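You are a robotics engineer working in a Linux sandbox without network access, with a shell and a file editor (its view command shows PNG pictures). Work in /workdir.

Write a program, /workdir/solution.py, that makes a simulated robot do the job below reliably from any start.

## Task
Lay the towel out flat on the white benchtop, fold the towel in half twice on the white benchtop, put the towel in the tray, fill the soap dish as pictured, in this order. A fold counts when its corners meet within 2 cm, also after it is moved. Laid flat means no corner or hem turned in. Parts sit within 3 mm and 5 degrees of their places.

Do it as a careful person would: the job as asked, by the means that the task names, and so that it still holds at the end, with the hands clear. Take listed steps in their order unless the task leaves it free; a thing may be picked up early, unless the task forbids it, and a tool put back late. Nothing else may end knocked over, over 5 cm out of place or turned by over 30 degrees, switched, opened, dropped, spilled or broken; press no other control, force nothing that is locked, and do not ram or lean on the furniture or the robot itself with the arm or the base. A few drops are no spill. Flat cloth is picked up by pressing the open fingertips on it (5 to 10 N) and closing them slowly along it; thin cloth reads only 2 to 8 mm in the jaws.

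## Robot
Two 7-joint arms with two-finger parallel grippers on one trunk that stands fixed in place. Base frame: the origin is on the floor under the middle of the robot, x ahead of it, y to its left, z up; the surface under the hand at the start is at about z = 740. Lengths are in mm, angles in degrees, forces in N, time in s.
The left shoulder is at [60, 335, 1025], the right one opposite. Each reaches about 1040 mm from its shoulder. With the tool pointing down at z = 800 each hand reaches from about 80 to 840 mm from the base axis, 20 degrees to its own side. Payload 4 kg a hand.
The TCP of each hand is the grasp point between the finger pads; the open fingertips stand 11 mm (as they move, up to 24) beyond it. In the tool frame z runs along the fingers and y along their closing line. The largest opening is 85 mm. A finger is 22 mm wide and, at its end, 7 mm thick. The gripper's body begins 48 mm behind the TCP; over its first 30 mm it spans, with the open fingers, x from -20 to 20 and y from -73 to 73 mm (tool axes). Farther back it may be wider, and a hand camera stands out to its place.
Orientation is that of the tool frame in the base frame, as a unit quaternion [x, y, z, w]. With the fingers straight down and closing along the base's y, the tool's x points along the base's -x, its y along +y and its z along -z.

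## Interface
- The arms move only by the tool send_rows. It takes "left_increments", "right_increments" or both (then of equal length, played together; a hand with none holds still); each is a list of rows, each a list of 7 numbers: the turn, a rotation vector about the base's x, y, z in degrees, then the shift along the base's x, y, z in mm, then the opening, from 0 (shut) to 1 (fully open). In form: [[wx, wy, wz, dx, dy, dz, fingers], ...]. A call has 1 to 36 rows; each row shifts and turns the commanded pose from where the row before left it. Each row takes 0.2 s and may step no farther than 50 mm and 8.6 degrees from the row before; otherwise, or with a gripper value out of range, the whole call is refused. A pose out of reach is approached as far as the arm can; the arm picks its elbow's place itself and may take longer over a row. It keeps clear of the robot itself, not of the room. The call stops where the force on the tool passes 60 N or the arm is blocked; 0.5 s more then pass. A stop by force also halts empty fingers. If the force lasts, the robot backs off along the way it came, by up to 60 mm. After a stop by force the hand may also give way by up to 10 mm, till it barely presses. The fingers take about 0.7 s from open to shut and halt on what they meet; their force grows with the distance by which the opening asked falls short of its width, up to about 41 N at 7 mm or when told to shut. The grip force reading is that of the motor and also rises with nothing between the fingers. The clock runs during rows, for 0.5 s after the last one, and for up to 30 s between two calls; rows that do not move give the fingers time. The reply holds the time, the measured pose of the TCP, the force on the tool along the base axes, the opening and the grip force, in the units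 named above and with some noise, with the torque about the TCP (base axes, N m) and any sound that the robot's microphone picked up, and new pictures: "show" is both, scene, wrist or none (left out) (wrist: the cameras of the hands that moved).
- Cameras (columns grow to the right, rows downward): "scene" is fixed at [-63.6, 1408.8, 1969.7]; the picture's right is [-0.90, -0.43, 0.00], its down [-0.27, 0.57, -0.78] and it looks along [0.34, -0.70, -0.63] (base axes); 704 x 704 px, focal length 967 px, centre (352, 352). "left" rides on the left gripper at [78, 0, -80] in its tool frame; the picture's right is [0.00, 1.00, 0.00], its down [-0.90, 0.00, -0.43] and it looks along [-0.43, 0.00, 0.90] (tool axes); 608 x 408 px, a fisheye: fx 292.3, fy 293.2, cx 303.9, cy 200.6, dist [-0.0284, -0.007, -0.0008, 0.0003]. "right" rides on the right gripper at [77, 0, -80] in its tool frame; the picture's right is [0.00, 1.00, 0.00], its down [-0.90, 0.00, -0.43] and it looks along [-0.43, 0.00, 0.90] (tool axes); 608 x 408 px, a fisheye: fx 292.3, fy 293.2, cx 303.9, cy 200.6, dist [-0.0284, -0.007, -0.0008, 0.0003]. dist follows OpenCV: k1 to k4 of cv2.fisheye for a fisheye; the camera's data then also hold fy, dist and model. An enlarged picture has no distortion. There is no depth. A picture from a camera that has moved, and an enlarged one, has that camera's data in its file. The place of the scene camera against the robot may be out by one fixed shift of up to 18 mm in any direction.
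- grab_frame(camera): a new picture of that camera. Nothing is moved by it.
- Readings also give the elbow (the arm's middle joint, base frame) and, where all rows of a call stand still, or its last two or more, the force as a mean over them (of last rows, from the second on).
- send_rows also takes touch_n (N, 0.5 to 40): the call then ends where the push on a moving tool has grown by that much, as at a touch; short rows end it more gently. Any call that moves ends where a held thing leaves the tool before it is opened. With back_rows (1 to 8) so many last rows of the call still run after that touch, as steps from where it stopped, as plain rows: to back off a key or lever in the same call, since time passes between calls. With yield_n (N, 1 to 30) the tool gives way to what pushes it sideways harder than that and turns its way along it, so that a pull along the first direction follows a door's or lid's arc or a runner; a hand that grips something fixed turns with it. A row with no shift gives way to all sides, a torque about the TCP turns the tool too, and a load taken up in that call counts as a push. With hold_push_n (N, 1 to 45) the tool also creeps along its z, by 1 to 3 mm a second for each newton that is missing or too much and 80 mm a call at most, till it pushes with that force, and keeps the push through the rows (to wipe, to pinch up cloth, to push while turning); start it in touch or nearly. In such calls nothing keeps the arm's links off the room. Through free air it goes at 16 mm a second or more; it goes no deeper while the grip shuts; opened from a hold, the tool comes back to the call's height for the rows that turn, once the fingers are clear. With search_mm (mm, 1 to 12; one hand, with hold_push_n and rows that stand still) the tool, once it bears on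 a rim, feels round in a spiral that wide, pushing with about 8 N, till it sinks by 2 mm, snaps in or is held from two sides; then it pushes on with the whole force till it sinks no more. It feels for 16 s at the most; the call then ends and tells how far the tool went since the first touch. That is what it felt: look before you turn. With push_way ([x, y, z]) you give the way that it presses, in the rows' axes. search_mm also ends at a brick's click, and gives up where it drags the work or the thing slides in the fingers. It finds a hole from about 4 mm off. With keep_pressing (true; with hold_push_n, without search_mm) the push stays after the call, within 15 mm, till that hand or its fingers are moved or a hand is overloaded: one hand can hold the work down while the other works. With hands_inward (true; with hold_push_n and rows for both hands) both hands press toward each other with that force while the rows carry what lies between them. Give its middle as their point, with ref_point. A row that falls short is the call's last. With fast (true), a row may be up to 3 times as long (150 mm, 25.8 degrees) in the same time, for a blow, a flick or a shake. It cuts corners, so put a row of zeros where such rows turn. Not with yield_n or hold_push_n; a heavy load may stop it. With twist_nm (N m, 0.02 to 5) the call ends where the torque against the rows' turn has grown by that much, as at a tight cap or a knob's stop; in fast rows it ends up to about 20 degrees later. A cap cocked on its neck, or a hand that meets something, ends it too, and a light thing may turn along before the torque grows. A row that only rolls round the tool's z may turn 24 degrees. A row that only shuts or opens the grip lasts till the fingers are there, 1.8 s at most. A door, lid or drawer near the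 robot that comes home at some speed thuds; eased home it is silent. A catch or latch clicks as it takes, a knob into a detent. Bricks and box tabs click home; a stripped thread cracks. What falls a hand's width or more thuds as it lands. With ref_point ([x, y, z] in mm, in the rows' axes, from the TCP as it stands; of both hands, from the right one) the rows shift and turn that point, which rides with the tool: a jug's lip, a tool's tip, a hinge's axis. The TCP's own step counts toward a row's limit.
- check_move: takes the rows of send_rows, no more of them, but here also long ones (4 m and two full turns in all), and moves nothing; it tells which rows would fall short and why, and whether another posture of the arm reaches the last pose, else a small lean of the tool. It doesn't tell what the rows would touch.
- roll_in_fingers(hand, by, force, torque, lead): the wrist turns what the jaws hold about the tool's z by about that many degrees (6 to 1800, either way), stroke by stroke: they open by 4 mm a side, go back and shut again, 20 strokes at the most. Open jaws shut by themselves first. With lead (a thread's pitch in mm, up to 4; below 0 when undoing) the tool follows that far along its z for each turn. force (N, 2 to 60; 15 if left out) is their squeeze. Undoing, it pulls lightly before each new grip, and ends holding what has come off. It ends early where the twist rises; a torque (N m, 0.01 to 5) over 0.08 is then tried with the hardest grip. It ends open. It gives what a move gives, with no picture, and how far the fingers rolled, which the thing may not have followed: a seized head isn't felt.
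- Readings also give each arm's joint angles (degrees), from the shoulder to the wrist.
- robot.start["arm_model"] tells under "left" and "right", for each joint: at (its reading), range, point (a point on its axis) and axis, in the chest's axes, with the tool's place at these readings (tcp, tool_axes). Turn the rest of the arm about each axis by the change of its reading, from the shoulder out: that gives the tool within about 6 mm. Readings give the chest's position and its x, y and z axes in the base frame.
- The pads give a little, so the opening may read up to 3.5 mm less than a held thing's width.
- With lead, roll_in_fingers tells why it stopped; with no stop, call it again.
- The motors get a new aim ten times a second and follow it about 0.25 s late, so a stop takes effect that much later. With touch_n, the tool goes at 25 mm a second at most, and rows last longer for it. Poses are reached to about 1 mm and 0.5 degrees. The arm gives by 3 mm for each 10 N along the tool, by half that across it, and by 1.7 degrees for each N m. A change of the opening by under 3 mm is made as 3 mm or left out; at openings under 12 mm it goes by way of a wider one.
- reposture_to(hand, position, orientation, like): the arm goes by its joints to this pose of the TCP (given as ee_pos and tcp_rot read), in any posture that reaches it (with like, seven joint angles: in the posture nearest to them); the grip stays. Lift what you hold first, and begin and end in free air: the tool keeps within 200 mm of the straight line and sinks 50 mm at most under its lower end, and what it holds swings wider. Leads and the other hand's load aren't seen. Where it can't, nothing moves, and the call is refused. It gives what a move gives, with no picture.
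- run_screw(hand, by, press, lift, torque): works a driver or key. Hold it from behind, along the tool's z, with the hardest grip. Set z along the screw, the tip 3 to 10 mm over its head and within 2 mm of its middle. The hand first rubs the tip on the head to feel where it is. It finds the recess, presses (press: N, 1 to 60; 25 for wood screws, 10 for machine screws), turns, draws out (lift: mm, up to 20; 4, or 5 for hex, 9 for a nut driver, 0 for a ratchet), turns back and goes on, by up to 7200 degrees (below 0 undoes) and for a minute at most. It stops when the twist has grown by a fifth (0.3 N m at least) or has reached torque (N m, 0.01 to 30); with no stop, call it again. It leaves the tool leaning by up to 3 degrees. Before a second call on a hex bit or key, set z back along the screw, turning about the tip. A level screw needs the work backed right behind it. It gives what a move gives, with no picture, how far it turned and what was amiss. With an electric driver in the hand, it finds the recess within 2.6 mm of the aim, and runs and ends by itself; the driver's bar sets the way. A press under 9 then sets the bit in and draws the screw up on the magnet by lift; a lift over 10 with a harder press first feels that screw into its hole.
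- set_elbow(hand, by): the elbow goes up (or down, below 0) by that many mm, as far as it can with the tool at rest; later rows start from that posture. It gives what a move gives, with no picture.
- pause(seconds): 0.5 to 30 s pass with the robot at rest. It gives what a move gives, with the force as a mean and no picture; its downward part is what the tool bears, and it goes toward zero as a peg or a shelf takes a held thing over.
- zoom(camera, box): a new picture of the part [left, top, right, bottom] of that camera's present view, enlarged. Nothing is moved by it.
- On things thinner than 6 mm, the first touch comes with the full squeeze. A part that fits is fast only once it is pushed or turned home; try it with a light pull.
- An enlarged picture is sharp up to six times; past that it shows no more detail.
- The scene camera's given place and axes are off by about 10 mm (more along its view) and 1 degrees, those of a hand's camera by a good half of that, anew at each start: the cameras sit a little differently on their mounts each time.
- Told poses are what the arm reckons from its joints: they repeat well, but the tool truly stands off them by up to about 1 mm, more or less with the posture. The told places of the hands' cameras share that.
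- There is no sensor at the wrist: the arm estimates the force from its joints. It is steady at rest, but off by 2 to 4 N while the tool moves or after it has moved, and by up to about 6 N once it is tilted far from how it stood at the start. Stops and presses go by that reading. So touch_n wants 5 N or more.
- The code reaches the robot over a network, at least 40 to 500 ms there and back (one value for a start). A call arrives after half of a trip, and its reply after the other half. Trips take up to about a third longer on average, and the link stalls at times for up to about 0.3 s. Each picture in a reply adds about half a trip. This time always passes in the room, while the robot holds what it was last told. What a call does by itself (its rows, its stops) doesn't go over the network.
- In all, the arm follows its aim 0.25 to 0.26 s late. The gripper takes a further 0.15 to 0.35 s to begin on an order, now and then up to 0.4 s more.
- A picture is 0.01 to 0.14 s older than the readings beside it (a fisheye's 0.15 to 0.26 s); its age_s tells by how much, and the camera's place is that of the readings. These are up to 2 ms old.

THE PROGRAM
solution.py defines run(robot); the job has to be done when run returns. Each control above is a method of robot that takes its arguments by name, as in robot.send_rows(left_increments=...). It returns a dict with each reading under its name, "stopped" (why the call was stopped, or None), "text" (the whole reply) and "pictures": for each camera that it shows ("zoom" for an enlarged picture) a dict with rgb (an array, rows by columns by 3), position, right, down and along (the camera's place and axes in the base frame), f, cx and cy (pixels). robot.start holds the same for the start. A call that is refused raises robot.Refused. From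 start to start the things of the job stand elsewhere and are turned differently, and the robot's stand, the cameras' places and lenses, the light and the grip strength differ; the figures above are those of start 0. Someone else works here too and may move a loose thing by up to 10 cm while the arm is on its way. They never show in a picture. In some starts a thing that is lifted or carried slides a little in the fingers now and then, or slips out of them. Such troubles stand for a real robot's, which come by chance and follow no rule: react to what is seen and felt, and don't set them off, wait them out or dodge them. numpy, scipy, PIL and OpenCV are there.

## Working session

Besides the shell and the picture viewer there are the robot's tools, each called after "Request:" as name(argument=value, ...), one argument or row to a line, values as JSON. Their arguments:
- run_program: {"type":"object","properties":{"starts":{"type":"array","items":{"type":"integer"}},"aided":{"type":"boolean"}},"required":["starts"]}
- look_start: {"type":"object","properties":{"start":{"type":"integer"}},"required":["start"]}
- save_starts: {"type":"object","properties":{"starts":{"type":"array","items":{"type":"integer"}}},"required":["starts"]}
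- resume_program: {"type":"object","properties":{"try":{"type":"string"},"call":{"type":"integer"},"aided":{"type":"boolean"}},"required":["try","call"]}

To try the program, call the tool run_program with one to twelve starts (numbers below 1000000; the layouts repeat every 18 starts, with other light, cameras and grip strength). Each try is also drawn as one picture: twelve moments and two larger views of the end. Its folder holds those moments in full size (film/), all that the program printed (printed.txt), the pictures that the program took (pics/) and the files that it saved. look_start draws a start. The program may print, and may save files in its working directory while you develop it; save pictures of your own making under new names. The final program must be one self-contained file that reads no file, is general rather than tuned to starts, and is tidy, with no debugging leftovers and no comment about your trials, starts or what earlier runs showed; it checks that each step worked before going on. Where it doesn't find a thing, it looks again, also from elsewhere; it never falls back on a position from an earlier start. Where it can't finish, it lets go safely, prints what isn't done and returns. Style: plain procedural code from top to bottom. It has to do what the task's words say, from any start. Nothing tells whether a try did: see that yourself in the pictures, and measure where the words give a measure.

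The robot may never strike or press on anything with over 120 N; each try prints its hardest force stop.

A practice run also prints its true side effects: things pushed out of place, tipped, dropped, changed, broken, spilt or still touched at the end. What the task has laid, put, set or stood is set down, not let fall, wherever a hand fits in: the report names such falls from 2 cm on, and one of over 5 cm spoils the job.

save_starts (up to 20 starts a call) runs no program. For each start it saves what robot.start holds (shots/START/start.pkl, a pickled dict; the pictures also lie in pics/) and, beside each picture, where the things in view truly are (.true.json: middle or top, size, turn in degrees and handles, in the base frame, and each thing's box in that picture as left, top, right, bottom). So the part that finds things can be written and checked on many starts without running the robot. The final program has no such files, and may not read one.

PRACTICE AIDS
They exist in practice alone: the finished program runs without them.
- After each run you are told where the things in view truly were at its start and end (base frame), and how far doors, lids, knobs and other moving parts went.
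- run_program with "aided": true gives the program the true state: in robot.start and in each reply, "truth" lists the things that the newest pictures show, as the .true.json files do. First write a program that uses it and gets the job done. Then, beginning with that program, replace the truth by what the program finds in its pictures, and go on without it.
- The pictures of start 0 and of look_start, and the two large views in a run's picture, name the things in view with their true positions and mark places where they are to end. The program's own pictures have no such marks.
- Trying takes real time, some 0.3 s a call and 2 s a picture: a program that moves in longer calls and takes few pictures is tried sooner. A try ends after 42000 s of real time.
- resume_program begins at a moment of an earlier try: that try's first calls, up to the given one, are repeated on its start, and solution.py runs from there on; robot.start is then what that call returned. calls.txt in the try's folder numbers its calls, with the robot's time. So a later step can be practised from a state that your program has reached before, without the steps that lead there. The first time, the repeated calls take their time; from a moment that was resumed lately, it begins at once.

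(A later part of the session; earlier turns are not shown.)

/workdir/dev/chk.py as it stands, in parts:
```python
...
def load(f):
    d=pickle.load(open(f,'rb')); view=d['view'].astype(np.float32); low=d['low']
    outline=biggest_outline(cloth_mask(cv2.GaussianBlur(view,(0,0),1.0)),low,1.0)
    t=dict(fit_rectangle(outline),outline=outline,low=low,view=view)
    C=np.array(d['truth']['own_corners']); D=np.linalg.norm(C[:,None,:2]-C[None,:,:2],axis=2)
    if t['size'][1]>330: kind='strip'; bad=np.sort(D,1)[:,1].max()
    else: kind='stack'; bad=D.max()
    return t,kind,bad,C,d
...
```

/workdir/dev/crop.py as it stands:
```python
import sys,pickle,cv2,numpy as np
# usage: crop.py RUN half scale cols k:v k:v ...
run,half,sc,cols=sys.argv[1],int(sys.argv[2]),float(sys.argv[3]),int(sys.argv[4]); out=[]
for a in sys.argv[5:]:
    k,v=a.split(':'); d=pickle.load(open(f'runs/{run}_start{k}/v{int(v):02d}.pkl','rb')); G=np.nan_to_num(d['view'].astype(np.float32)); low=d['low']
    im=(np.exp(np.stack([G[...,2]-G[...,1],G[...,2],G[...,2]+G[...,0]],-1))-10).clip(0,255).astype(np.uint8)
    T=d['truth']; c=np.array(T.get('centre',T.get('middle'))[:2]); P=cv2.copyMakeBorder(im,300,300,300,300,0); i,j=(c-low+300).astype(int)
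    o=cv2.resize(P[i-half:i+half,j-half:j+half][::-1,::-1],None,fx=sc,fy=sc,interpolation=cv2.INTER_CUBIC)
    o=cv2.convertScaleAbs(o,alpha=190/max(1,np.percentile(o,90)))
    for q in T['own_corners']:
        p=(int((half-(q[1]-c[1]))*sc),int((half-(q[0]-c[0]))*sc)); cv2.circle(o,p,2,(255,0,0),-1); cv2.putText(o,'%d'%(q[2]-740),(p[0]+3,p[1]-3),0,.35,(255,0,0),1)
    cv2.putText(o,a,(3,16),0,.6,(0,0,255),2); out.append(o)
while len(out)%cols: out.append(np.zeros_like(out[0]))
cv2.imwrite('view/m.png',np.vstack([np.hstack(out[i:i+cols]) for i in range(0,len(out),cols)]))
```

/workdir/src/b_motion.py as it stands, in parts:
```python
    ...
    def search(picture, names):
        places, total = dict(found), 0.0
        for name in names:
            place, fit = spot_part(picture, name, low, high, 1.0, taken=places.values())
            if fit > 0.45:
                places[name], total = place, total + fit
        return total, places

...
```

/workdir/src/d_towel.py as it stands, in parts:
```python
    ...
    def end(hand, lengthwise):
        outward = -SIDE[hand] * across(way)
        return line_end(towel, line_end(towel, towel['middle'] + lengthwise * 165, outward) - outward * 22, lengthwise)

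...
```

```bash
cd /workdir && python dev/chk.py 037 038 039 040 041 042 2>&1 | grep -v strip; python dev/story.py 037 | cut -c1-600
```

```text
037_start0/v11 stack bad 74 [153. 203.] fill 0.96 gap 9 med 0.0040 [0.012 0.012 0.011 0.011 0.011]
037_start0/v12 stack bad 74 [154. 212.] fill 0.89 gap 43 med 0.0020 [0.012 0.012 0.011 0.011 0.01 ]
037_start0/v13 stack bad 97 [169. 221.] fill 0.86 gap 29 med 0.0038 [0.013 0.012 0.011 0.011 0.011]
037_start0/v14 stack bad 97 [170. 221.] fill 0.86 gap 29 med 0.0038 [0.014 0.012 0.012 0.011 0.011]
037_start0/v15 stack bad 107 [186. 201.] fill 0.80 gap 36 med 0.0041 [0.102 0.092 0.02  0.011 0.011]
037_start0/v23 stack bad 36 [176. 214.] fill 0.84 gap 24 med 0.0041 [0.065 0.059 0.051 0.02  0.01 ]
037_start1/v06 stack bad 13 [156. 205.] fill 0.94 gap 7 med 0.0065 [0.02  0.019 0.019 0.019 0.018]
037_start1/v07 stack bad 13 [156. 204.] fill 0.94 gap 8 med 0.0065 [0.049 0.02  0.019 0.019 0.018]
037_start1/v08 stack bad 13 [155. 207.] fill 0.95 gap 9 med 0.0065 [0.019 0.019 0.019 0.018 0.018]
037_start1/v09 stack bad 80 [171. 198.] fill 0.91 gap 19 med 0.0063 [0.019 0.019 0.019 0.018 0.018]
037_start16/v08 stack bad 15 [170. 210.] fill 0.89 gap 27 med 0.0065 [0.069 0.065 0.024 0.019 0.017]
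037_start16/v09 stack bad 15 [171. 218.] fill 0.88 gap 30 med 0.0051 [0.019 0.018 0.017 0.016 0.016]
037_start16/v10 stack bad 61 [183. 212.] fill 0.83 gap 35 med 0.0065 [0.019 0.019 0.019 0.018 0.017]
037_start16/v21 stack bad 19 [152. 208.] fill 0.96 gap 9 med 0.0064 [0.018 0.018 0.018 0.017 0.017]
037_start16/v22 stack bad 19 [153. 216.] fill 0.95 gap 10 med 0.0052 [0.017 0.017 0.016 0.016 0.015]
037_start16/v23 stack bad 21 [173. 199.] fill 0.82 gap 36 med 0.0068 [0.024 0.022 0.02  0.019 0.019]
037_start3/v16 stack bad 13 [169. 208.] fill 0.93 gap 13 med 0.0045 [0.013 0.013 0.013 0.013 0.012]
037_start3/v17 stack bad 12 [167. 205.] fill 0.94 gap 12 med 0.0045 [0.014 0.013 0.013 0.013 0.013]
037_start3/v18 stack bad 12 [172. 211.] fill 0.81 gap 44 med 0.0042 [0.013 0.012 0.012 0.012 0.011]
037_start6/v09 stack bad 12 [162. 206.] fill 0.95 gap 10 med 0.0058 [0.025 0.017 0.017 0.017 0.016]
037_start6/v10 stack bad 13 [161. 204.] fill 0.95 gap 9 med 0.0058 [0.026 0.017 0.017 0.017 0.016]
037_start6/v11 stack bad 13 [161. 210.] fill 0.95 gap 10 med 0.0043 [0.017 0.016 0.016 0.015 0.015]
037_start6/v12 stack bad 16 [178. 198.] fill 0.88 gap 18 med 0.0057 [0.119 0.036 0.018 0.017 0.017]
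037_start6/v21 stack bad 224 [163. 215.] fill 0.92 gap 21 med 0.0070 [0.106 0.105 0.104 0.103 0.094]
037_start6/v22 stack bad 224 [164. 223.] fill 0.92 gap 19 med 0.0046 [0.161 0.161 0.161 0.161 0.156]
037_start6/v23 stack bad 194 [165. 185.] fill 0.79 gap 34 med 0.0061 [0.197 0.173 0.162 0.153 0.142]
037_start7/v06 stack bad 11 [157. 211.] fill 0.91 gap 11 med 0.0077 [0.023 0.023 0.023 0.023 0.022]
037_start7/v07 stack bad 11 [159. 215.] fill 0.82 gap 35 med 0.0060 [0.019 0.019 0.017 0.017 0.016]
037_start7/v08 stack bad 12 [179. 210.] fill 0.88 gap 20 med 0.0078 [0.029 0.023 0.023 0.023 0.023]
037_start7/v09 stack bad 12 [189. 218.] fill 0.88 gap 21 med 0.0053 [0.06  0.022 0.018 0.017 0.017]
037_start7/v10 stack bad 21 [199. 199.] fill 0.80 gap 56 med 0.0055 [0.092 0.077 0.055 0.031 0.016]
037_start7/v11 stack bad 14 [180. 215.] fill 0.91 gap 42 med 0.0061 [0.107 0.089 0.044 0.021 0.02 ]
037_start8/v10 stack bad 7 [158. 205.] fill 0.94 gap 13 med 0.0056 [0.017 0.017 0.017 0.016 0.016]
037_start8/v11 stack bad 7 [159. 210.] fill 0.94 gap 14 med 0.0045 [0.015 0.015 0.014 0.014 0.014]
037_start8/v12 stack bad 9 [172. 200.] fill 0.90 gap 17 med 0.0054 [0.026 0.016 0.015 0.015 0.015]
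037_start9/v07 stack bad 237 [166. 219.] fill 0.90 gap 25 med 0.0067 [0.108 0.105 0.1   0.09  0.082]
037_start9/v08 stack bad 237 [167. 180.] fill 0.92 gap 23 med 0.0034 [0.075 0.074 0.074 0.073 0.039]
037_start9/v09 stack bad 208 [182. 188.] fill 0.83 gap 45 med 0.0064 [0.088 0.088 0.088 0.087 0.087]
037_start9/v22 stack bad 31 [160. 211.] fill 0.93 gap 13 med 0.0060 [0.053 0.018 0.017 0.017 0.016]
037_start9/v23 stack bad 31 [156. 180.] fill 0.95 gap 8 med 0.0028 [0.009 0.008 0.008 0.008 0.008]
037_start9/v24 stack bad 59 [175. 205.] fill 0.90 gap 24 med 0.0059 [0.108 0.061 0.017 0.017 0.016]
038_start7/v01 stack bad 14 [155. 210.] fill 0.94 gap 9 med 0.0078 [0.024 0.023 0.023 0.022 0.021]
038_start7/v02 stack bad 14 [158. 208.] fill 0.92 gap 11 med 0.0075 [0.049 0.027 0.021 0.021 0.02 ]
038_start7/v03 stack bad 14 [157. 212.] fill 0.91 gap 20 med 0.0061 [0.02  0.019 0.019 0.018 0.017]
038_start7/v04 stack bad 18 [162. 172.] fill 0.90 gap 15 med 0.0072 [0.021 0.021 0.021 0.02  0.019]
039_start7/v00 stack bad 14 [157. 208.] fill 0.92 gap 10 med 0.0078 [0.047 0.029 0.022 0.022 0.021]
040_start7/v00 stack bad 14 [156. 210.] fill 0.93 gap 9 med 0.0077 [0.024 0.022 0.022 0.021 0.021]
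041_start7/v00 stack bad 14 [156. 210.] fill 0.93 gap 9 med 0.0077 [0.024 0.022 0.022 0.021 0.021]
041_start7/v01 stack bad 15 [157. 205.] fill 0.93 gap 11 med 0.0076 [0.062 0.034 0.022 0.022 0.02 ]
041_start7/v02 stack bad 15 [157. 206.] fill 0.92 gap 11 med 0.0079 [0.05  0.026 0.022 0.022 0.02 ]
042_start7/v00 stack bad 14 [156. 210.] fill 0.93 gap 9 med 0.0077 [0.024 0.022 0.022 0.021 0.021]
042_start7/v01 stack bad 16 [157. 207.] fill 0.92 gap 11 med 0.0076 [0.064 0.033 0.023 0.022 0.021]
042_start7/v02 stack bad 16 [157. 206.] fill 0.92 gap 10 med 0.0078 [0.049 0.026 0.022 0.021 0.02 ]
042_start7/v04 stack bad 16 [163. 217.] fill 0.93 gap 13 med 0.0069 [0.068 0.021 0.02  0.02  0.019]
037_start0 m m m v0(0.28) U v1(0.29) v2(0.39) v3(0.45) v4(0.59) S v5(0.76) U v6(0.53) v7(0.57) S v8(1.00) 
   F1 v9[153x412 f0.93 3,-12,z13 -75,-6,z20] slide v10[150x410 f0.94 3,-12,z13 -77,-2,z18] F2 v11[153x203 f0.96 MAX74 -4,-4,z19 -74,-8,z14 -3,-8,z7] TRAY v12[154x212 f0.89 MAX74 -4,-4,z19 -74,-8,z14 -3,-8,z7] v13(0.24) TRAY v14[170x221 f0.86 MAX97 35,-83,z37 -5,6,z21 3,5,z15] v15(0.23) U v16(0.37) v17(0.35) v18(0.42) v19(0.54) S v20(0.98) 
   F1 v21[154x407 f0.94 1,-13,z9 -3,-14,z9] slide v22[149x409 f0.96 1,-14,z9 -3,-14,z9] F2 v23[176x214 f0.84 MAX36 -35,5,z28 -26,-16,z18 -3,-13,z10] m i i i i !!lid is not seen in fingers; NOTSEEN i
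037_start1 m m m v0(0.29) U v1(0.35) v2(0.42) S v3(1.00) 
   F1 v4[156x411 f0.93 7,-14,z14 -3,-7,z9] slide v5[152x411 f0.94 7,-14,z14 -3,-8,z9] F2 v6[156x205 f0.94 MAX13 -2,5,z32 3,-5,z21 -2,-8,z9] TRAY slide v7[156x204 f0.94 MAX13 -2,5,z31 3,-5,z21 -2,-8,z9] TRAY v8[155x207 f0.95 MAX13 -2,5,z31 3,-5,z21 -2,-8,z9] v9(0.23) m i i i i
037_start12 m m !!loofah is not in fingers; m m v0(0.27) U v1(0.36) v2(0.35) v3(0.52) S v4(0.98) S v5(0.99) 
   F1 v6[153x412 f0.95 5,-12,z11 -1,-5,z9] slide v7[152x413 f0.95 5,-13,z12 -2,-5,z8] F2 !!left out of reach; !!left out of reach;
037_start16 m m m m v0(0.28) U v1(0.40) v2(0.45) v3(0.54) S v4(0.92) S v5(0.97) 
   F1 v6[159x405 f0.93 -7,-15,z16 2,7,z11] slide v7[161x404 f0.93 -7,-14,z16 2,7,z10] F2 v8[170x210 f0.89 MAX15 -3,12,z21 -7,-3,z17 0,6,z9] TRAY v9[171x218 f0.88 MAX15 -3,12,z21 -7,-3,z17 0,6,z9] v10(0.24) U v11(0.46) v12(0.56) S v13(0.95) U v14(0.44) v15(0.34) S v16(0.92) S v17(0.90) S v18(0.99) 
   F1 v19[153x410 f0.93 2,-12,z13 -3,-14,z7] slide v20[150x411 f0.95 2,-13,z13 -4,-15,z8] F2 v21[152x208 f0.96 MAX19 -2,-13,z29 -2,-19,z18 -5,-14,z10] TRAY v22[153x216 f0.95 MAX19 -2,-13,z29 -2,-19,z18 -5,-14,z10] v23(0.21) m i i i i
037_start2 m m m m v0(0.28) U v1(0.32) v2(0.46) v3(0.46) S v4(0.86) S v5(0.98) 
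   F1 v6[154x404 f0.95 11,-17,z8 -3,-1,z13] slide v7[156x404 f0.94 11,-17,z8 -5,-1,z12] F2 !!left out of reach; !!left out of reach;
037_start3 m m m m v0(0.27) U !!left stopped in row 4 (left han; v1(0.29) U v2(0.19) v3(0.31) v4(0.45) !!right hand does not hold towel; v5(0.24) U v6(0.35) v7(0.44) v8(0.54) v9(0.58) U v10(0.45) v11(0.59) S v12(0.94) S v13(0.98) 
   F1 v14[161x411 f0.94 -7,-19,z17 -14,0,z20] slide v15[164x412 f0.94 -10,-19,z16 -14,0,z20] F2 v16[169x208 f0.93 MAX13 -2,-1,z26 -12,-7,z17 -13,-2,z9] TRAY slide v17[167x205 f0.94 MAX12 -1,-1,z25 -11,-6,z16 -12,-1,z9] TRAY v18[172x211 f0.81 MAX12 -1,-1,z25 -11,-6,z16 -12,-1,z9] v19(0.26) U v20(0.37) v21(0.52) S v22(0.95) S v23(0.97) S v24(0.97) 
   F1 v25[156x409 f0.92 -8,-4,z15 0,-9,z8] slide v26[165x407 f0.81 -9,-1,z15 -2,-9,z8] m i i i i
037_start4 m m m v0(0.27) U v1(0.40) v2(0.47) S v3(0.98) 
   F1 v4[151x409 f0.95 6,-16,z11 -3,-11,z8] slide v5[151x410 f0.95 4,-16,z11 -4,-11,z9] F2 !!left out of reach; !!left out of reach;
037_start5 m !!dish is not in fingers; m m m v0(0.28) U v1(0.53) v2(0.49) S v3(0.99) 
   F1 v4[154x409 f0.93 5,-15,z9 -3,-11,z4] slide v5[149x410 f0.95 6,-16,z9 4,10,z3] F2 !!left out of reach; v6[218x234 f0.68 MAX219 59,203,z33 45,215,z3 3,11,z3] U v7(0.40) v8(0.40) v9(0.33) v10(0.43) S v11(0.57) U v12(0.45) v13(0.58) S v14(0.96) S v15(0.93) S v16(0.96) 
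   F1 v17[155x410 f0.92 4,-11,z11 -1,-13,z6] slide v18[151x414 f0.93 4,-11,z11 -3,-12,z7] F2 !!left out of reach; !!left out of reach;
037_start6 m m !!lid is not in fingers; m m m v0(0.32) U v1(0.30) v2(0.43) v3(0.53) v4(0.57) S v5(0.97) S v6(0.98) 
   F1 v7[154x410 f0.95 3,-17,z14 -5,1,z16] slide v8[158x410 f0.94 1,-17,z14 -6,1,z16] F2 v9[162x206 f0.95 MAX12 0,9,z28 -1,-3,z20 -6,-1,z10] TRAY slide v10[161x204 f0.95 MAX13 2,10,z27 0,-3,z19 -5,0,z10] TRAY v11[161x210 f0.95 MAX13 2,10,z27 0,-3,z19 -5,0,z10] v12(0.24) U v13(0.38) v14(0.47) v15(0.56) S v16(0.90) S v17(0.90) S v18(0.98) 
   F1 v19[159x412 f0.92 10,-7,z9 -2,-8,z8] slide v20[157x411 f0.93 10,-7,z9 -3,-8,z8] F2 v21[163x215 f0.92 MAX224 -157,149,z24 1,-10,z23 -3,-8,z7] TRAY v22[164x223 f0.92 MAX224 -157,149,z24 1,-10,z23 -3,-8,z7] !!left out of reach; v23(0.17) m i i i !!soap is not in fingers; NOTSEEN i !!soap is not in fingers; NOTSEEN i i
037_start7 m m !!grid is not in fingers; m m v0(0.28) U v1(0.48) v2(0.49) S v3(0.96) 
   F1 v4[157x413 f0.91 4,-6,z9 -6,-9,z5] slide v5[151x412 f0.94 4,-7,z9 -6,-9,z5] F2 v6[157x211 f0.91 MAX11 -5,1,z29 -6,-10,z27 -6,-9,z8] TRAY v7[159x215 f0.82 MAX11 -5,1,z29 -6,-10,z27 -6,-9,z8] v8(0.25) U !!left hand does not hold towel; v9(0.26) U v10(0.26) !!left hand does not hold towel; v11(0.26) U v12(0.28) v13(0.18) v14(0.27) v15(0.39) S v16(0.58) U v17(0.52) !!left out of reach; !!left out of reach;
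037_start8 m m m m v0(0.32) U v1(0.39) v2(0.38) v3(0.39) U v4(0.46) v5(0.54) S v6(0.89) S v7(0.98) 
   F1 v8[152x409 f0.95 7,-18,z7 2,0,z10] slide v9[155x409 f0.94 7,-18,z8 1,0,z11] F2 v10[158x205 f0.94 MAX7 -4,0,z31 -3,-7,z16 1,-1,z11] TRAY v11[159x210 f0.94 MAX7 -4,0,z31 -3,-7,z16 1,-1,z11] v12(0.24) m i i !!loofah is not in fingers; NOTSEEN i i i
037_start9 m m m m !!loofah is not in fingers; m !!loofah is not in fingers; m !!loofah is not in fingers; m !!loofah is not in fingers; m m v0(0.29) U v1(0.42) v2(0.52) v3(0.63) S v4(0.98) 
   F1 v5[154x409 f0.95 5,-2,z10 0,-12,z7] slide v6[154x406 f0.96 5,-3,z10 1,-12,z7] F2 v7[166x219 f0.90 MAX237 2,-13,z28 -156,164,z24 1,-11,z8] TRAY v8[167x180 f0.92 MAX237 2,-13,z28 -156,164,z24 1,-11,z8] v9(0.21) U v10(0.24) v11(0.18) v12(0.24) v13(0.39) v14(0.41) U v15(0.39) v16(0.41) v17(0.49) v18(0.39) S v19(0.96) 
   F1 v20[155x406 f0.93 0,-15,z10 -1,-11,z12] slide v21[150x405 f0.94 1,-15,z9 -1,-11,z12] F2 v22[160x211 f0.93 MAX31 12,18,z26 3,-2,z14 -1,-11,z10] TRAY v23[156x180 f0.95 MAX31 12,18,z26 3,-2,z14 -1,-11,z10] v24(0.25) m i i !!loofah is not in fingers; NOTSEEN i i i
```

```bash
cd /workdir && python -c "
import pickle
for f in ['runs/042_start7/v04.pkl','runs/042_start7/v00.pkl','runs/037_start8/v07.pkl']:
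    d=pickle.load(open(f,'rb')); print(d['truth'])
"; ls runs/042_start7; cat runs/042_start7/printed.txt | head; python dev/crop.py 037 150 2 4 0:23 1:6 16:8 16:21 3:16 6:9 7:6 8:10 9:22 9:7 6:21 0:11
```

```text
{'name': 'towel', 'centre': [703.0, 401.0, 758.0], 'corners': [[808.0, 344.0, 749.0], [793.0, 483.0, 755.0], [595.0, 455.0, 755.0], [619.0, 313.0, 758.0]], 'top_z': 780.0, 'own_corners': [[779.0, 475.0, 775.0], [782.0, 485.0, 749.0], [793.0, 483.0, 755.0], [789.0, 484.0, 761.0]], 'lies_open': 0.26}
{'name': 'towel', 'centre': [500.0, -94.0, 752.0], 'corners': [[569.0, -193.0, 759.0], [569.0, 9.0, 755.0], [423.0, 0.0, 757.0], [430.0, -189.0, 743.0]], 'top_z': 778.0, 'own_corners': [[567.0, -179.0, 771.0], [574.0, -179.0, 743.0], [572.0, -188.0, 750.0], [569.0, -193.0, 759.0]], 'lies_open': 0.26}
{'name': 'towel', 'centre': [532.0, -65.0, 743.0], 'corners': [[679.0, -265.0, 744.0], [671.0, 132.0, 743.0], [389.0, 133.0, 743.0], [384.0, -250.0, 743.0]], 'top_z': 751.0, 'own_corners': [[671.0, 132.0, 743.0], [679.0, -265.0, 744.0], [384.0, -250.0, 743.0], [389.0, 133.0, 743.0]], 'lies_open': 0.98}
calls.txt
film
film.png
joints.txt
lift.jpg
log.txt
pics
printed.txt
s00.jpg
s01.jpg
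s02.jpg
solution.py
v00.jpg
v00.pkl
v01.jpg
v01.pkl
v02.jpg
v02.pkl
v03.jpg
v03.pkl
v04.jpg
v04.pkl
```

View /workdir/view/m.png

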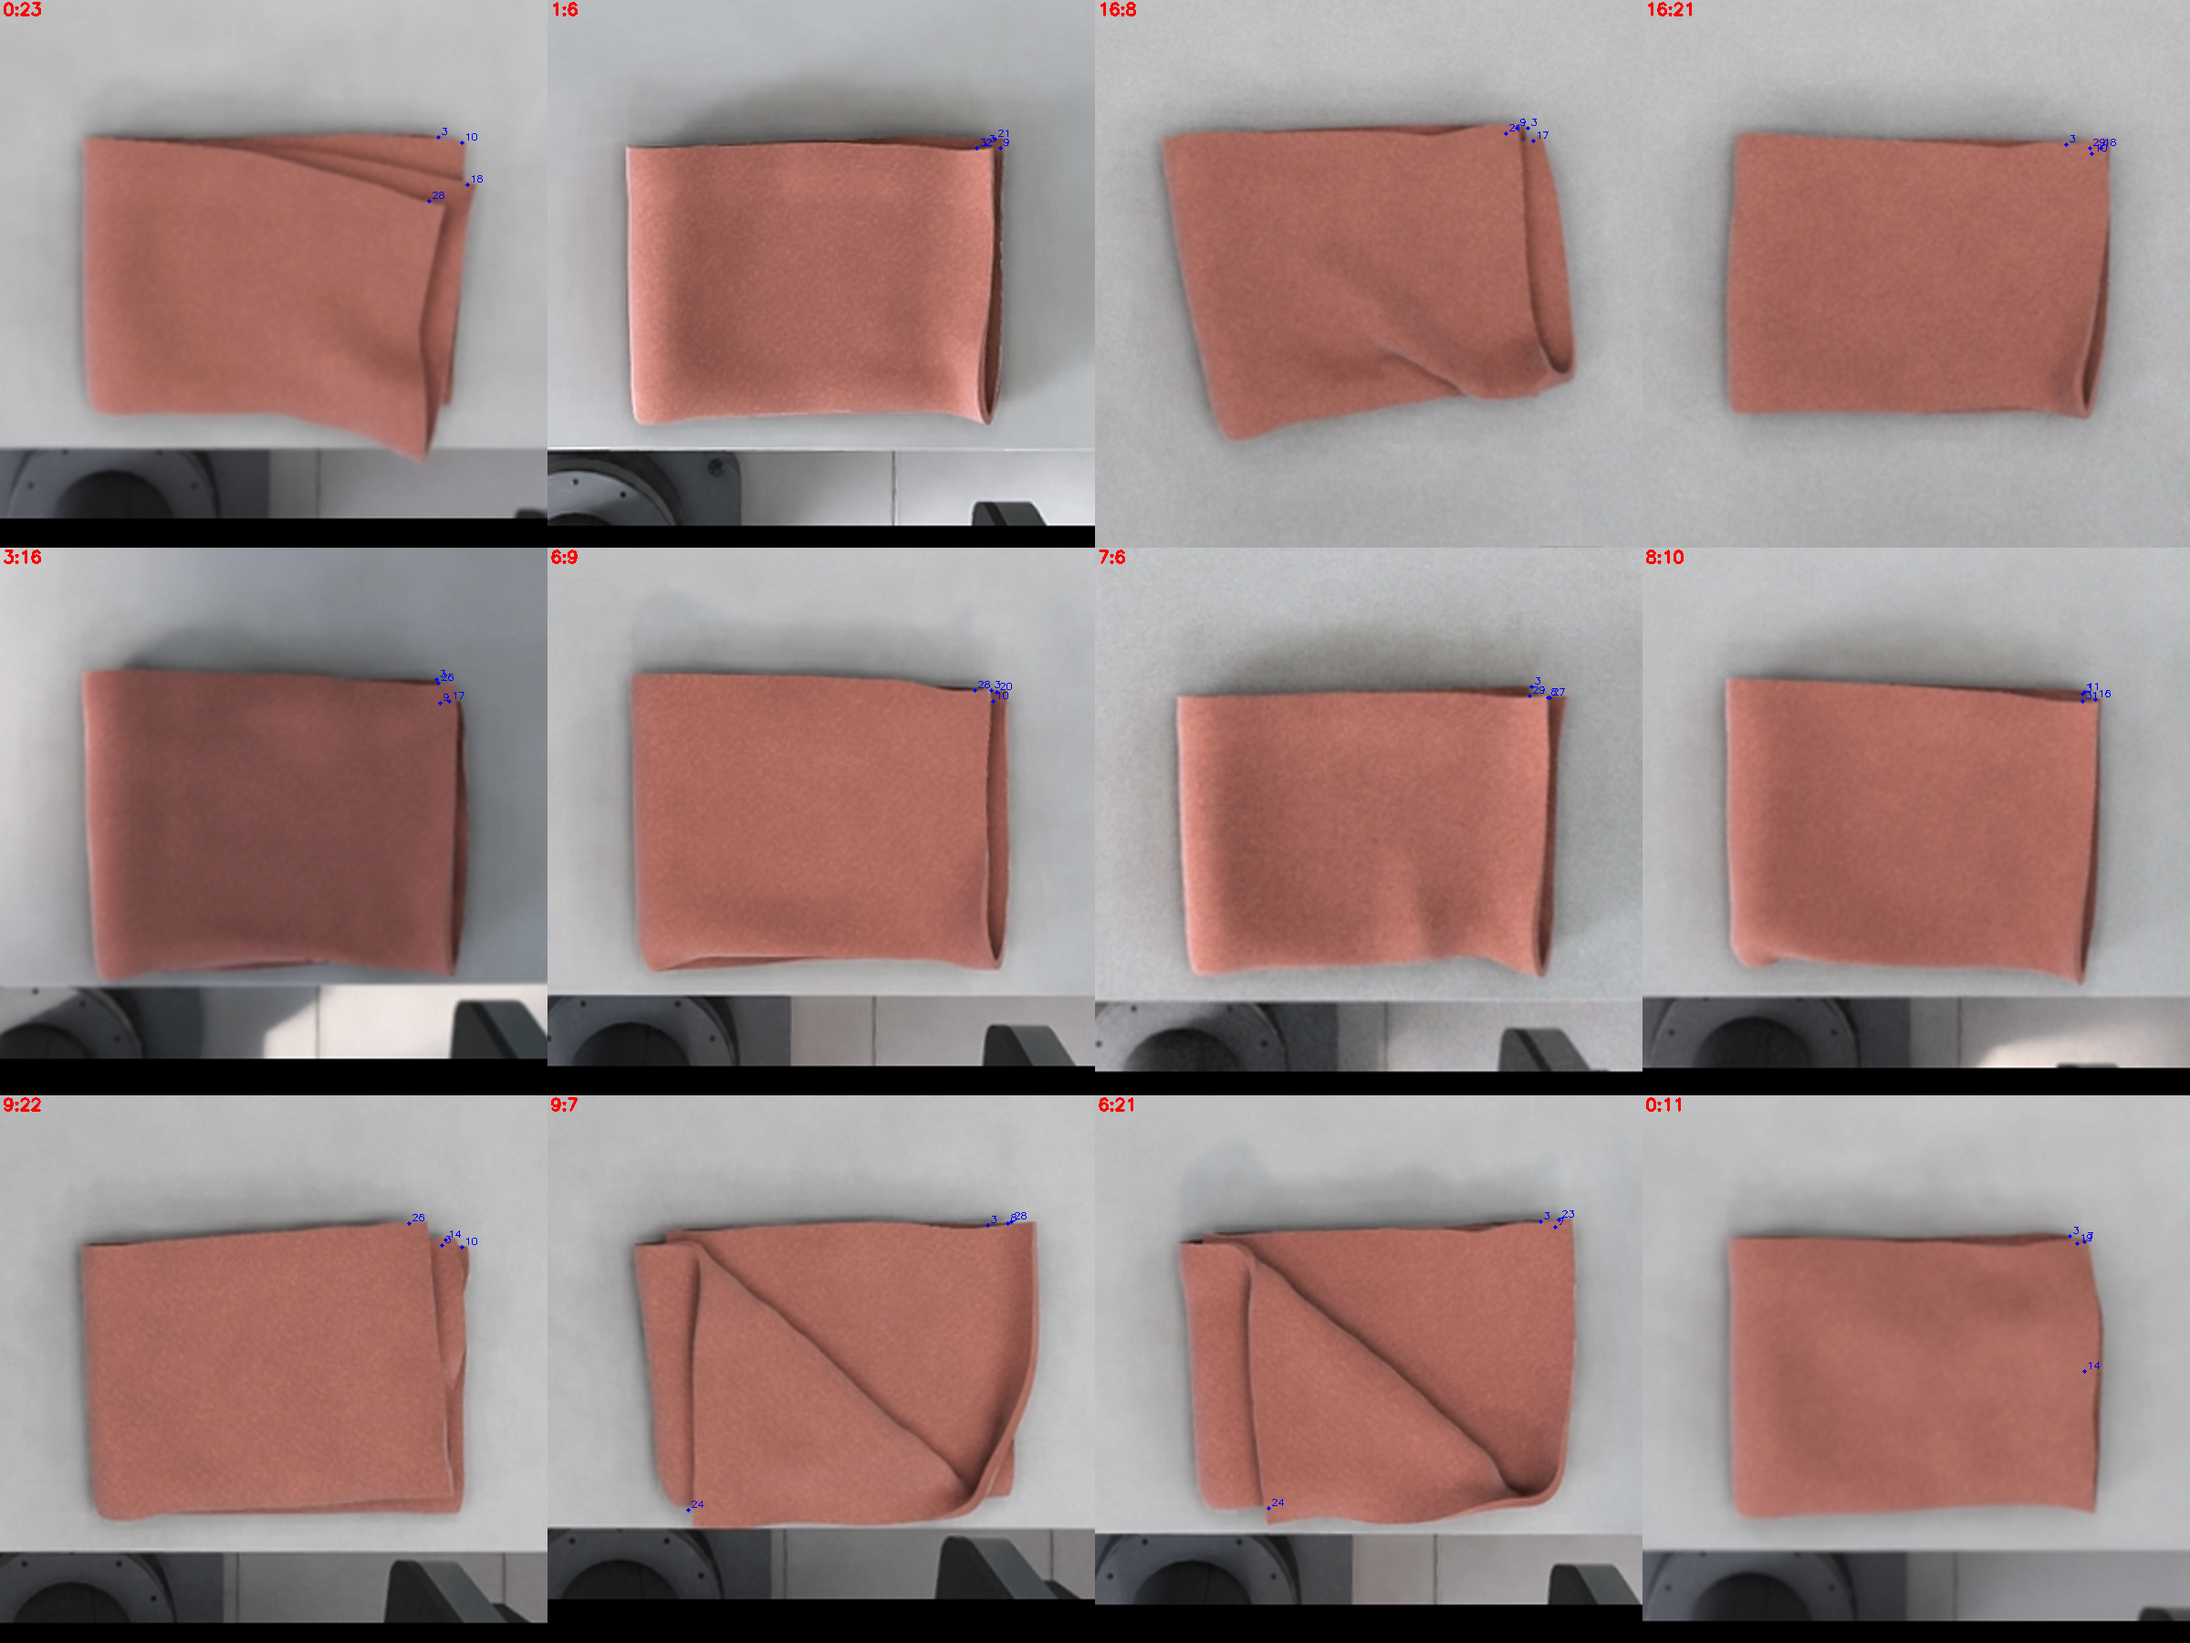

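```bash
cd /workdir && cat >> src/a_vision.py <<'EOF'


def hem_depth(view, outline, low):
    """How far inside the towel's outline a hem or a sharp crease still shows."""
    inside = cv2.fillPoly(np.zeros(view.shape[:2], np.uint8), [(outline - low)[:, ::-1].astype(np.int32)], 1)
    depth = cv2.distanceTransform(inside, cv2.DIST_L2, 5)
    light = np.nan_to_num(view[..., 2])
    lines = np.hypot(*np.gradient(cv2.GaussianBlur(light, (0, 0), 1.0) - cv2.GaussianBlur(light, (0, 0), 3.0)))
    shown = depth[lines > max(0.033, 4.2 * np.median(lines[depth > 10]))]
    return float(np.sort(np.r_[np.zeros(60), shown])[-60])
EOF
cat > dev/chk2.py <<'EOF'
import sys,re,glob,pickle
exec(open('dev/chk.py').read().split("if __name__")[0])
for r in sys.argv[1:]:
  for f in sorted(glob.glob('runs/%s*/v*.pkl'%r)):
    log=open(f.rsplit('/',1)[0]+'/log.txt').read(); v=int(f[-6:-4]); m=re.search(r'VIEW %d size \((\S+),(\S+)\) gap (\S+)'%v,log)
    a,b,g=map(float,m.groups())
    if not (g>0.78 and ((138<a<200 and (165<b<230 or 380<b<425)) or (a>270 and b>370 and g>.9))): continue
    t,kind,bad,C,d=load(f)
    if a>270: kind='flat'; bad=100*d['truth']['lies_open']; nxt=log[m.end():].split('VIEW')[0]; kind+=' ACC' if 'fold_lengthwise' in nxt else ''
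    print(kind,f[5:-4],'bad %d'%bad,t['size'].round(),'fill %.2f gap %.0f'%(cv2.contourArea(t['outline'])/np.prod(t['size']),t['gap']),'hem %.0f'%hem_depth(t['view'],t['outline'],t['low']))
EOF
python dev/chk2.py 027 037 038 041 042 | sort
```

```text
flat 027_start11/v16 bad 96 [305. 398.] fill 0.92 gap 19 hem 1
flat 027_start11/v26 bad 94 [305. 395.] fill 0.91 gap 32 hem 20
flat 027_start12/v09 bad 96 [300. 407.] fill 0.93 gap 33 hem 4
flat 027_start12/v10 bad 92 [294. 403.] fill 0.92 gap 27 hem 4
flat 037_start12/v04 bad 98 [301. 400.] fill 0.95 gap 19 hem 4
flat 037_start16/v04 bad 92 [300. 395.] fill 0.91 gap 40 hem 1
flat 037_start16/v13 bad 95 [292. 412.] fill 0.92 gap 24 hem 4
flat 037_start16/v17 bad 90 [288. 405.] fill 0.91 gap 21 hem 25
flat 037_start3/v12 bad 94 [303. 399.] fill 0.91 gap 32 hem 33
flat 037_start3/v22 bad 95 [299. 401.] fill 0.94 gap 30 hem 25
flat 037_start3/v23 bad 97 [298. 413.] fill 0.94 gap 24 hem 4
flat 037_start5/v14 bad 96 [300. 399.] fill 0.93 gap 46 hem 1
flat 037_start6/v05 bad 97 [303. 400.] fill 0.94 gap 17 hem 2
flat ACC 027_start1/v12 bad 99 [300. 402.] fill 0.96 gap 11 hem 3
flat ACC 027_start11/v17 bad 99 [304. 400.] fill 0.95 gap 12 hem 4
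flat ACC 027_start11/v27 bad 99 [302. 398.] fill 0.96 gap 12 hem 2
flat ACC 027_start12/v11 bad 98 [298. 399.] fill 0.95 gap 18 hem 4
flat ACC 027_start12/v20 bad 99 [298. 400.] fill 0.97 gap 13 hem 4
flat ACC 027_start15/v06 bad 97 [305. 397.] fill 0.94 gap 18 hem 3
flat ACC 027_start7/v03 bad 99 [304. 398.] fill 0.94 gap 18 hem 4
flat ACC 037_start0/v08 bad 100 [301. 400.] fill 0.96 gap 10 hem 1
flat ACC 037_start0/v20 bad 98 [307. 397.] fill 0.93 gap 17 hem 1
flat ACC 037_start1/v03 bad 100 [302. 397.] fill 0.97 gap 8 hem 4
flat ACC 037_start12/v05 bad 99 [295. 402.] fill 0.97 gap 11 hem 4
flat ACC 037_start16/v05 bad 97 [303. 398.] fill 0.94 gap 15 hem 1
flat ACC 037_start16/v18 bad 99 [303. 397.] fill 0.95 gap 14 hem 1
flat ACC 037_start2/v05 bad 98 [304. 398.] fill 0.94 gap 14 hem 3
flat ACC 037_start3/v13 bad 98 [296. 404.] fill 0.97 gap 11 hem 3
flat ACC 037_start3/v24 bad 97 [306. 400.] fill 0.93 gap 16 hem 2
flat ACC 037_start4/v03 bad 98 [301. 396.] fill 0.95 gap 12 hem 2
flat ACC 037_start5/v03 bad 99 [305. 398.] fill 0.94 gap 13 hem 1
flat ACC 037_start5/v16 bad 96 [301. 397.] fill 0.94 gap 15 hem 2
flat ACC 037_start6/v06 bad 98 [297. 400.] fill 0.97 gap 10 hem 3
flat ACC 037_start6/v18 bad 98 [305. 396.] fill 0.94 gap 15 hem 2
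flat ACC 037_start7/v03 bad 96 [304. 397.] fill 0.94 gap 21 hem 2
flat ACC 037_start8/v07 bad 98 [301. 400.] fill 0.95 gap 18 hem 2
flat ACC 037_start9/v04 bad 98 [301. 397.] fill 0.95 gap 15 hem 2
flat ACC 037_start9/v19 bad 96 [302. 398.] fill 0.94 gap 20 hem 4
stack 027_start1/v14 bad 21 [158. 208.] fill 0.92 gap 14 hem 23
stack 027_start1/v15 bad 21 [157. 205.] fill 0.93 gap 14 hem 13
stack 027_start1/v16 bad 20 [157. 209.] fill 0.93 gap 12 hem 27
stack 027_start1/v17 bad 20 [157. 208.] fill 0.92 gap 12 hem 19
stack 027_start1/v18 bad 156 [198. 224.] fill 0.79 gap 59 hem 50
stack 027_start11/v29 bad 36 [171. 209.] fill 0.90 gap 20 hem 20
stack 027_start11/v30 bad 36 [169. 217.] fill 0.89 gap 19 hem 15
stack 027_start11/v31 bad 152 [191. 229.] fill 0.81 gap 52 hem 39
stack 027_start12/v13 bad 20 [156. 210.] fill 0.93 gap 18 hem 17
stack 027_start12/v14 bad 20 [156. 214.] fill 0.91 gap 34 hem 12
stack 027_start12/v15 bad 19 [155. 208.] fill 0.93 gap 18 hem 17
stack 027_start12/v16 bad 19 [157. 210.] fill 0.88 gap 27 hem 11
stack 027_start15/v08 bad 25 [155. 208.] fill 0.95 gap 15 hem 15
stack 027_start15/v09 bad 25 [154. 187.] fill 0.95 gap 10 hem 5
stack 027_start15/v10 bad 23 [173. 207.] fill 0.88 gap 20 hem 15
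stack 037_start0/v11 bad 74 [153. 203.] fill 0.96 gap 9 hem 6
stack 037_start0/v12 bad 74 [154. 212.] fill 0.89 gap 43 hem 8
stack 037_start0/v13 bad 97 [169. 221.] fill 0.86 gap 29 hem 12
stack 037_start0/v14 bad 97 [170. 221.] fill 0.86 gap 29 hem 11
stack 037_start0/v15 bad 107 [186. 201.] fill 0.80 gap 36 hem 23
stack 037_start0/v23 bad 36 [176. 214.] fill 0.84 gap 24 hem 29
stack 037_start1/v06 bad 13 [156. 205.] fill 0.94 gap 7 hem 12
stack 037_start1/v07 bad 13 [156. 204.] fill 0.94 gap 8 hem 18
stack 037_start1/v08 bad 13 [155. 207.] fill 0.95 gap 9 hem 11
stack 037_start1/v09 bad 80 [171. 198.] fill 0.91 gap 19 hem 11
stack 037_start16/v08 bad 15 [170. 210.] fill 0.89 gap 27 hem 23
stack 037_start16/v09 bad 15 [171. 218.] fill 0.88 gap 30 hem 5
stack 037_start16/v10 bad 61 [183. 212.] fill 0.83 gap 35 hem 7
stack 037_start16/v21 bad 19 [152. 208.] fill 0.96 gap 9 hem 12
stack 037_start16/v22 bad 19 [153. 216.] fill 0.95 gap 10 hem 4
stack 037_start16/v23 bad 21 [173. 199.] fill 0.82 gap 36 hem 7
stack 037_start3/v16 bad 13 [169. 208.] fill 0.93 gap 13 hem 9
stack 037_start3/v17 bad 12 [167. 205.] fill 0.94 gap 12 hem 10
stack 037_start3/v18 bad 12 [172. 211.] fill 0.81 gap 44 hem 6
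stack 037_start6/v09 bad 12 [162. 206.] fill 0.95 gap 10 hem 15
stack 037_start6/v10 bad 13 [161. 204.] fill 0.95 gap 9 hem 15
stack 037_start6/v11 bad 13 [161. 210.] fill 0.95 gap 10 hem 8
stack 037_start6/v12 bad 16 [178. 198.] fill 0.88 gap 18 hem 20
stack 037_start6/v21 bad 224 [163. 215.] fill 0.92 gap 21 hem 77
stack 037_start6/v22 bad 224 [164. 223.] fill 0.92 gap 19 hem 59
stack 037_start6/v23 bad 194 [165. 185.] fill 0.79 gap 34 hem 72
stack 037_start7/v06 bad 11 [157. 211.] fill 0.91 gap 11 hem 10
stack 037_start7/v07 bad 11 [159. 215.] fill 0.82 gap 35 hem 8
stack 037_start7/v08 bad 12 [179. 210.] fill 0.88 gap 20 hem 15
stack 037_start7/v09 bad 12 [189. 218.] fill 0.88 gap 21 hem 18
stack 037_start7/v10 bad 21 [199. 199.] fill 0.80 gap 56 hem 30
stack 037_start7/v11 bad 14 [180. 215.] fill 0.91 gap 42 hem 27
stack 037_start8/v10 bad 7 [158. 205.] fill 0.94 gap 13 hem 7
stack 037_start8/v11 bad 7 [159. 210.] fill 0.94 gap 14 hem 5
stack 037_start8/v12 bad 9 [172. 200.] fill 0.90 gap 17 hem 14
stack 037_start9/v07 bad 237 [166. 219.] fill 0.90 gap 25 hem 78
stack 037_start9/v08 bad 237 [167. 180.] fill 0.92 gap 23 hem 44
stack 037_start9/v09 bad 208 [182. 188.] fill 0.83 gap 45 hem 72
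stack 037_start9/v22 bad 31 [160. 211.] fill 0.93 gap 13 hem 17
stack 037_start9/v23 bad 31 [156. 180.] fill 0.95 gap 8 hem 4
stack 037_start9/v24 bad 59 [175. 205.] fill 0.90 gap 24 hem 21
stack 038_start7/v01 bad 14 [155. 210.] fill 0.94 gap 9 hem 11
stack 038_start7/v02 bad 14 [158. 208.] fill 0.92 gap 11 hem 19
stack 038_start7/v03 bad 14 [157. 212.] fill 0.91 gap 20 hem 9
stack 038_start7/v04 bad 18 [162. 172.] fill 0.90 gap 15 hem 9
stack 041_start7/v00 bad 14 [156. 210.] fill 0.93 gap 9 hem 11
stack 041_start7/v01 bad 15 [157. 205.] fill 0.93 gap 11 hem 20
stack 041_start7/v02 bad 15 [157. 206.] fill 0.92 gap 11 hem 19
stack 042_start7/v00 bad 14 [156. 210.] fill 0.93 gap 9 hem 11
stack 042_start7/v01 bad 16 [157. 207.] fill 0.92 gap 11 hem 20
stack 042_start7/v02 bad 16 [157. 206.] fill 0.92 gap 10 hem 19
stack 042_start7/v04 bad 16 [163. 217.] fill 0.93 gap 13 hem 18
strip 027_start1/v13 bad 8 [157. 404.] fill 0.95 gap 10 hem 4
strip 027_start11/v18 bad 48 [153. 411.] fill 0.91 gap 17 hem 12
strip 027_start11/v19 bad 15 [163. 409.] fill 0.90 gap 42 hem 37
strip 027_start11/v28 bad 25 [156. 403.] fill 0.94 gap 13 hem 22
strip 027_start12/v12 bad 3 [159. 402.] fill 0.93 gap 12 hem 3
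strip 027_start12/v21 bad 8 [157. 403.] fill 0.96 gap 8 hem 2
strip 027_start15/v07 bad 7 [160. 402.] fill 0.93 gap 12 hem 1
strip 027_start7/v04 bad 5 [159. 400.] fill 0.93 gap 13 hem 2
strip 027_start7/v05 bad 5 [159. 400.] fill 0.93 gap 13 hem 2
strip 027_start7/v06 bad 5 [160. 401.] fill 0.93 gap 13 hem 2
strip 027_start7/v07 bad 5 [160. 400.] fill 0.93 gap 14 hem 2
strip 027_start7/v08 bad 5 [159. 400.] fill 0.93 gap 13 hem 2
strip 027_start7/v09 bad 5 [159. 401.] fill 0.93 gap 13 hem 2
strip 027_start7/v10 bad 5 [159. 400.] fill 0.93 gap 13 hem 2
strip 027_start7/v11 bad 5 [159. 400.] fill 0.93 gap 13 hem 2
strip 027_start7/v12 bad 5 [160. 400.] fill 0.93 gap 13 hem 2
strip 027_start7/v13 bad 5 [159. 400.] fill 0.93 gap 13 hem 2
strip 027_start7/v14 bad 5 [159. 400.] fill 0.93 gap 13 hem 2
strip 027_start7/v15 bad 5 [159. 400.] fill 0.93 gap 13 hem 2
strip 037_start0/v09 bad 75 [153. 412.] fill 0.93 gap 20 hem 65
strip 037_start0/v10 bad 77 [150. 410.] fill 0.94 gap 17 hem 60
strip 037_start0/v21 bad 14 [154. 407.] fill 0.94 gap 11 hem 5
strip 037_start0/v22 bad 14 [149. 409.] fill 0.96 gap 8 hem 5
strip 037_start1/v04 bad 15 [156. 411.] fill 0.93 gap 12 hem 9
strip 037_start1/v05 bad 15 [152. 411.] fill 0.94 gap 10 hem 8
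strip 037_start12/v06 bad 13 [153. 412.] fill 0.95 gap 10 hem 13
strip 037_start12/v07 bad 13 [152. 413.] fill 0.95 gap 10 hem 15
strip 037_start16/v01 bad 127 [146. 415.] fill 0.83 gap 66 hem 64
strip 037_start16/v06 bad 16 [159. 405.] fill 0.93 gap 12 hem 29
strip 037_start16/v07 bad 15 [161. 404.] fill 0.93 gap 13 hem 29
strip 037_start16/v19 bad 14 [153. 410.] fill 0.93 gap 12 hem 8
strip 037_start16/v20 bad 15 [150. 411.] fill 0.95 gap 9 hem 8
strip 037_start2/v06 bad 20 [154. 404.] fill 0.95 gap 15 hem 24
strip 037_start2/v07 bad 20 [156. 404.] fill 0.94 gap 14 hem 27
strip 037_start3/v14 bad 20 [161. 411.] fill 0.94 gap 12 hem 32
strip 037_start3/v15 bad 21 [164. 412.] fill 0.94 gap 13 hem 35
strip 037_start3/v25 bad 9 [156. 409.] fill 0.92 gap 12 hem 8
strip 037_start3/v26 bad 9 [165. 407.] fill 0.81 gap 40 hem 15
strip 037_start4/v04 bad 17 [151. 409.] fill 0.95 gap 9 hem 7
strip 037_start4/v05 bad 16 [151. 410.] fill 0.95 gap 9 hem 9
strip 037_start5/v04 bad 15 [154. 409.] fill 0.93 gap 12 hem 10
strip 037_start5/v05 bad 17 [149. 410.] fill 0.95 gap 8 hem 7
strip 037_start5/v08 bad 34 [152. 407.] fill 0.85 gap 47 hem 62
strip 037_start5/v17 bad 13 [155. 410.] fill 0.92 gap 14 hem 7
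strip 037_start5/v18 bad 12 [151. 414.] fill 0.93 gap 12 hem 7
strip 037_start6/v07 bad 17 [154. 410.] fill 0.95 gap 11 hem 23
strip 037_start6/v08 bad 17 [158. 410.] fill 0.94 gap 11 hem 25
strip 037_start6/v19 bad 12 [159. 412.] fill 0.92 gap 15 hem 4
strip 037_start6/v20 bad 12 [157. 411.] fill 0.93 gap 13 hem 4
strip 037_start7/v04 bad 10 [157. 413.] fill 0.91 gap 14 hem 7
strip 037_start7/v05 bad 10 [151. 412.] fill 0.94 gap 11 hem 7
strip 037_start8/v08 bad 19 [152. 409.] fill 0.95 gap 10 hem 17
strip 037_start8/v09 bad 19 [155. 409.] fill 0.94 gap 10 hem 20
strip 037_start9/v05 bad 12 [154. 409.] fill 0.95 gap 9 hem 5
strip 037_start9/v06 bad 12 [154. 406.] fill 0.96 gap 10 hem 5
strip 037_start9/v20 bad 15 [155. 406.] fill 0.93 gap 14 hem 14
strip 037_start9/v21 bad 15 [150. 405.] fill 0.94 gap 32 hem 13
strip 038_start7/v00 bad 15 [153. 405.] fill 0.95 gap 8 hem 5
```

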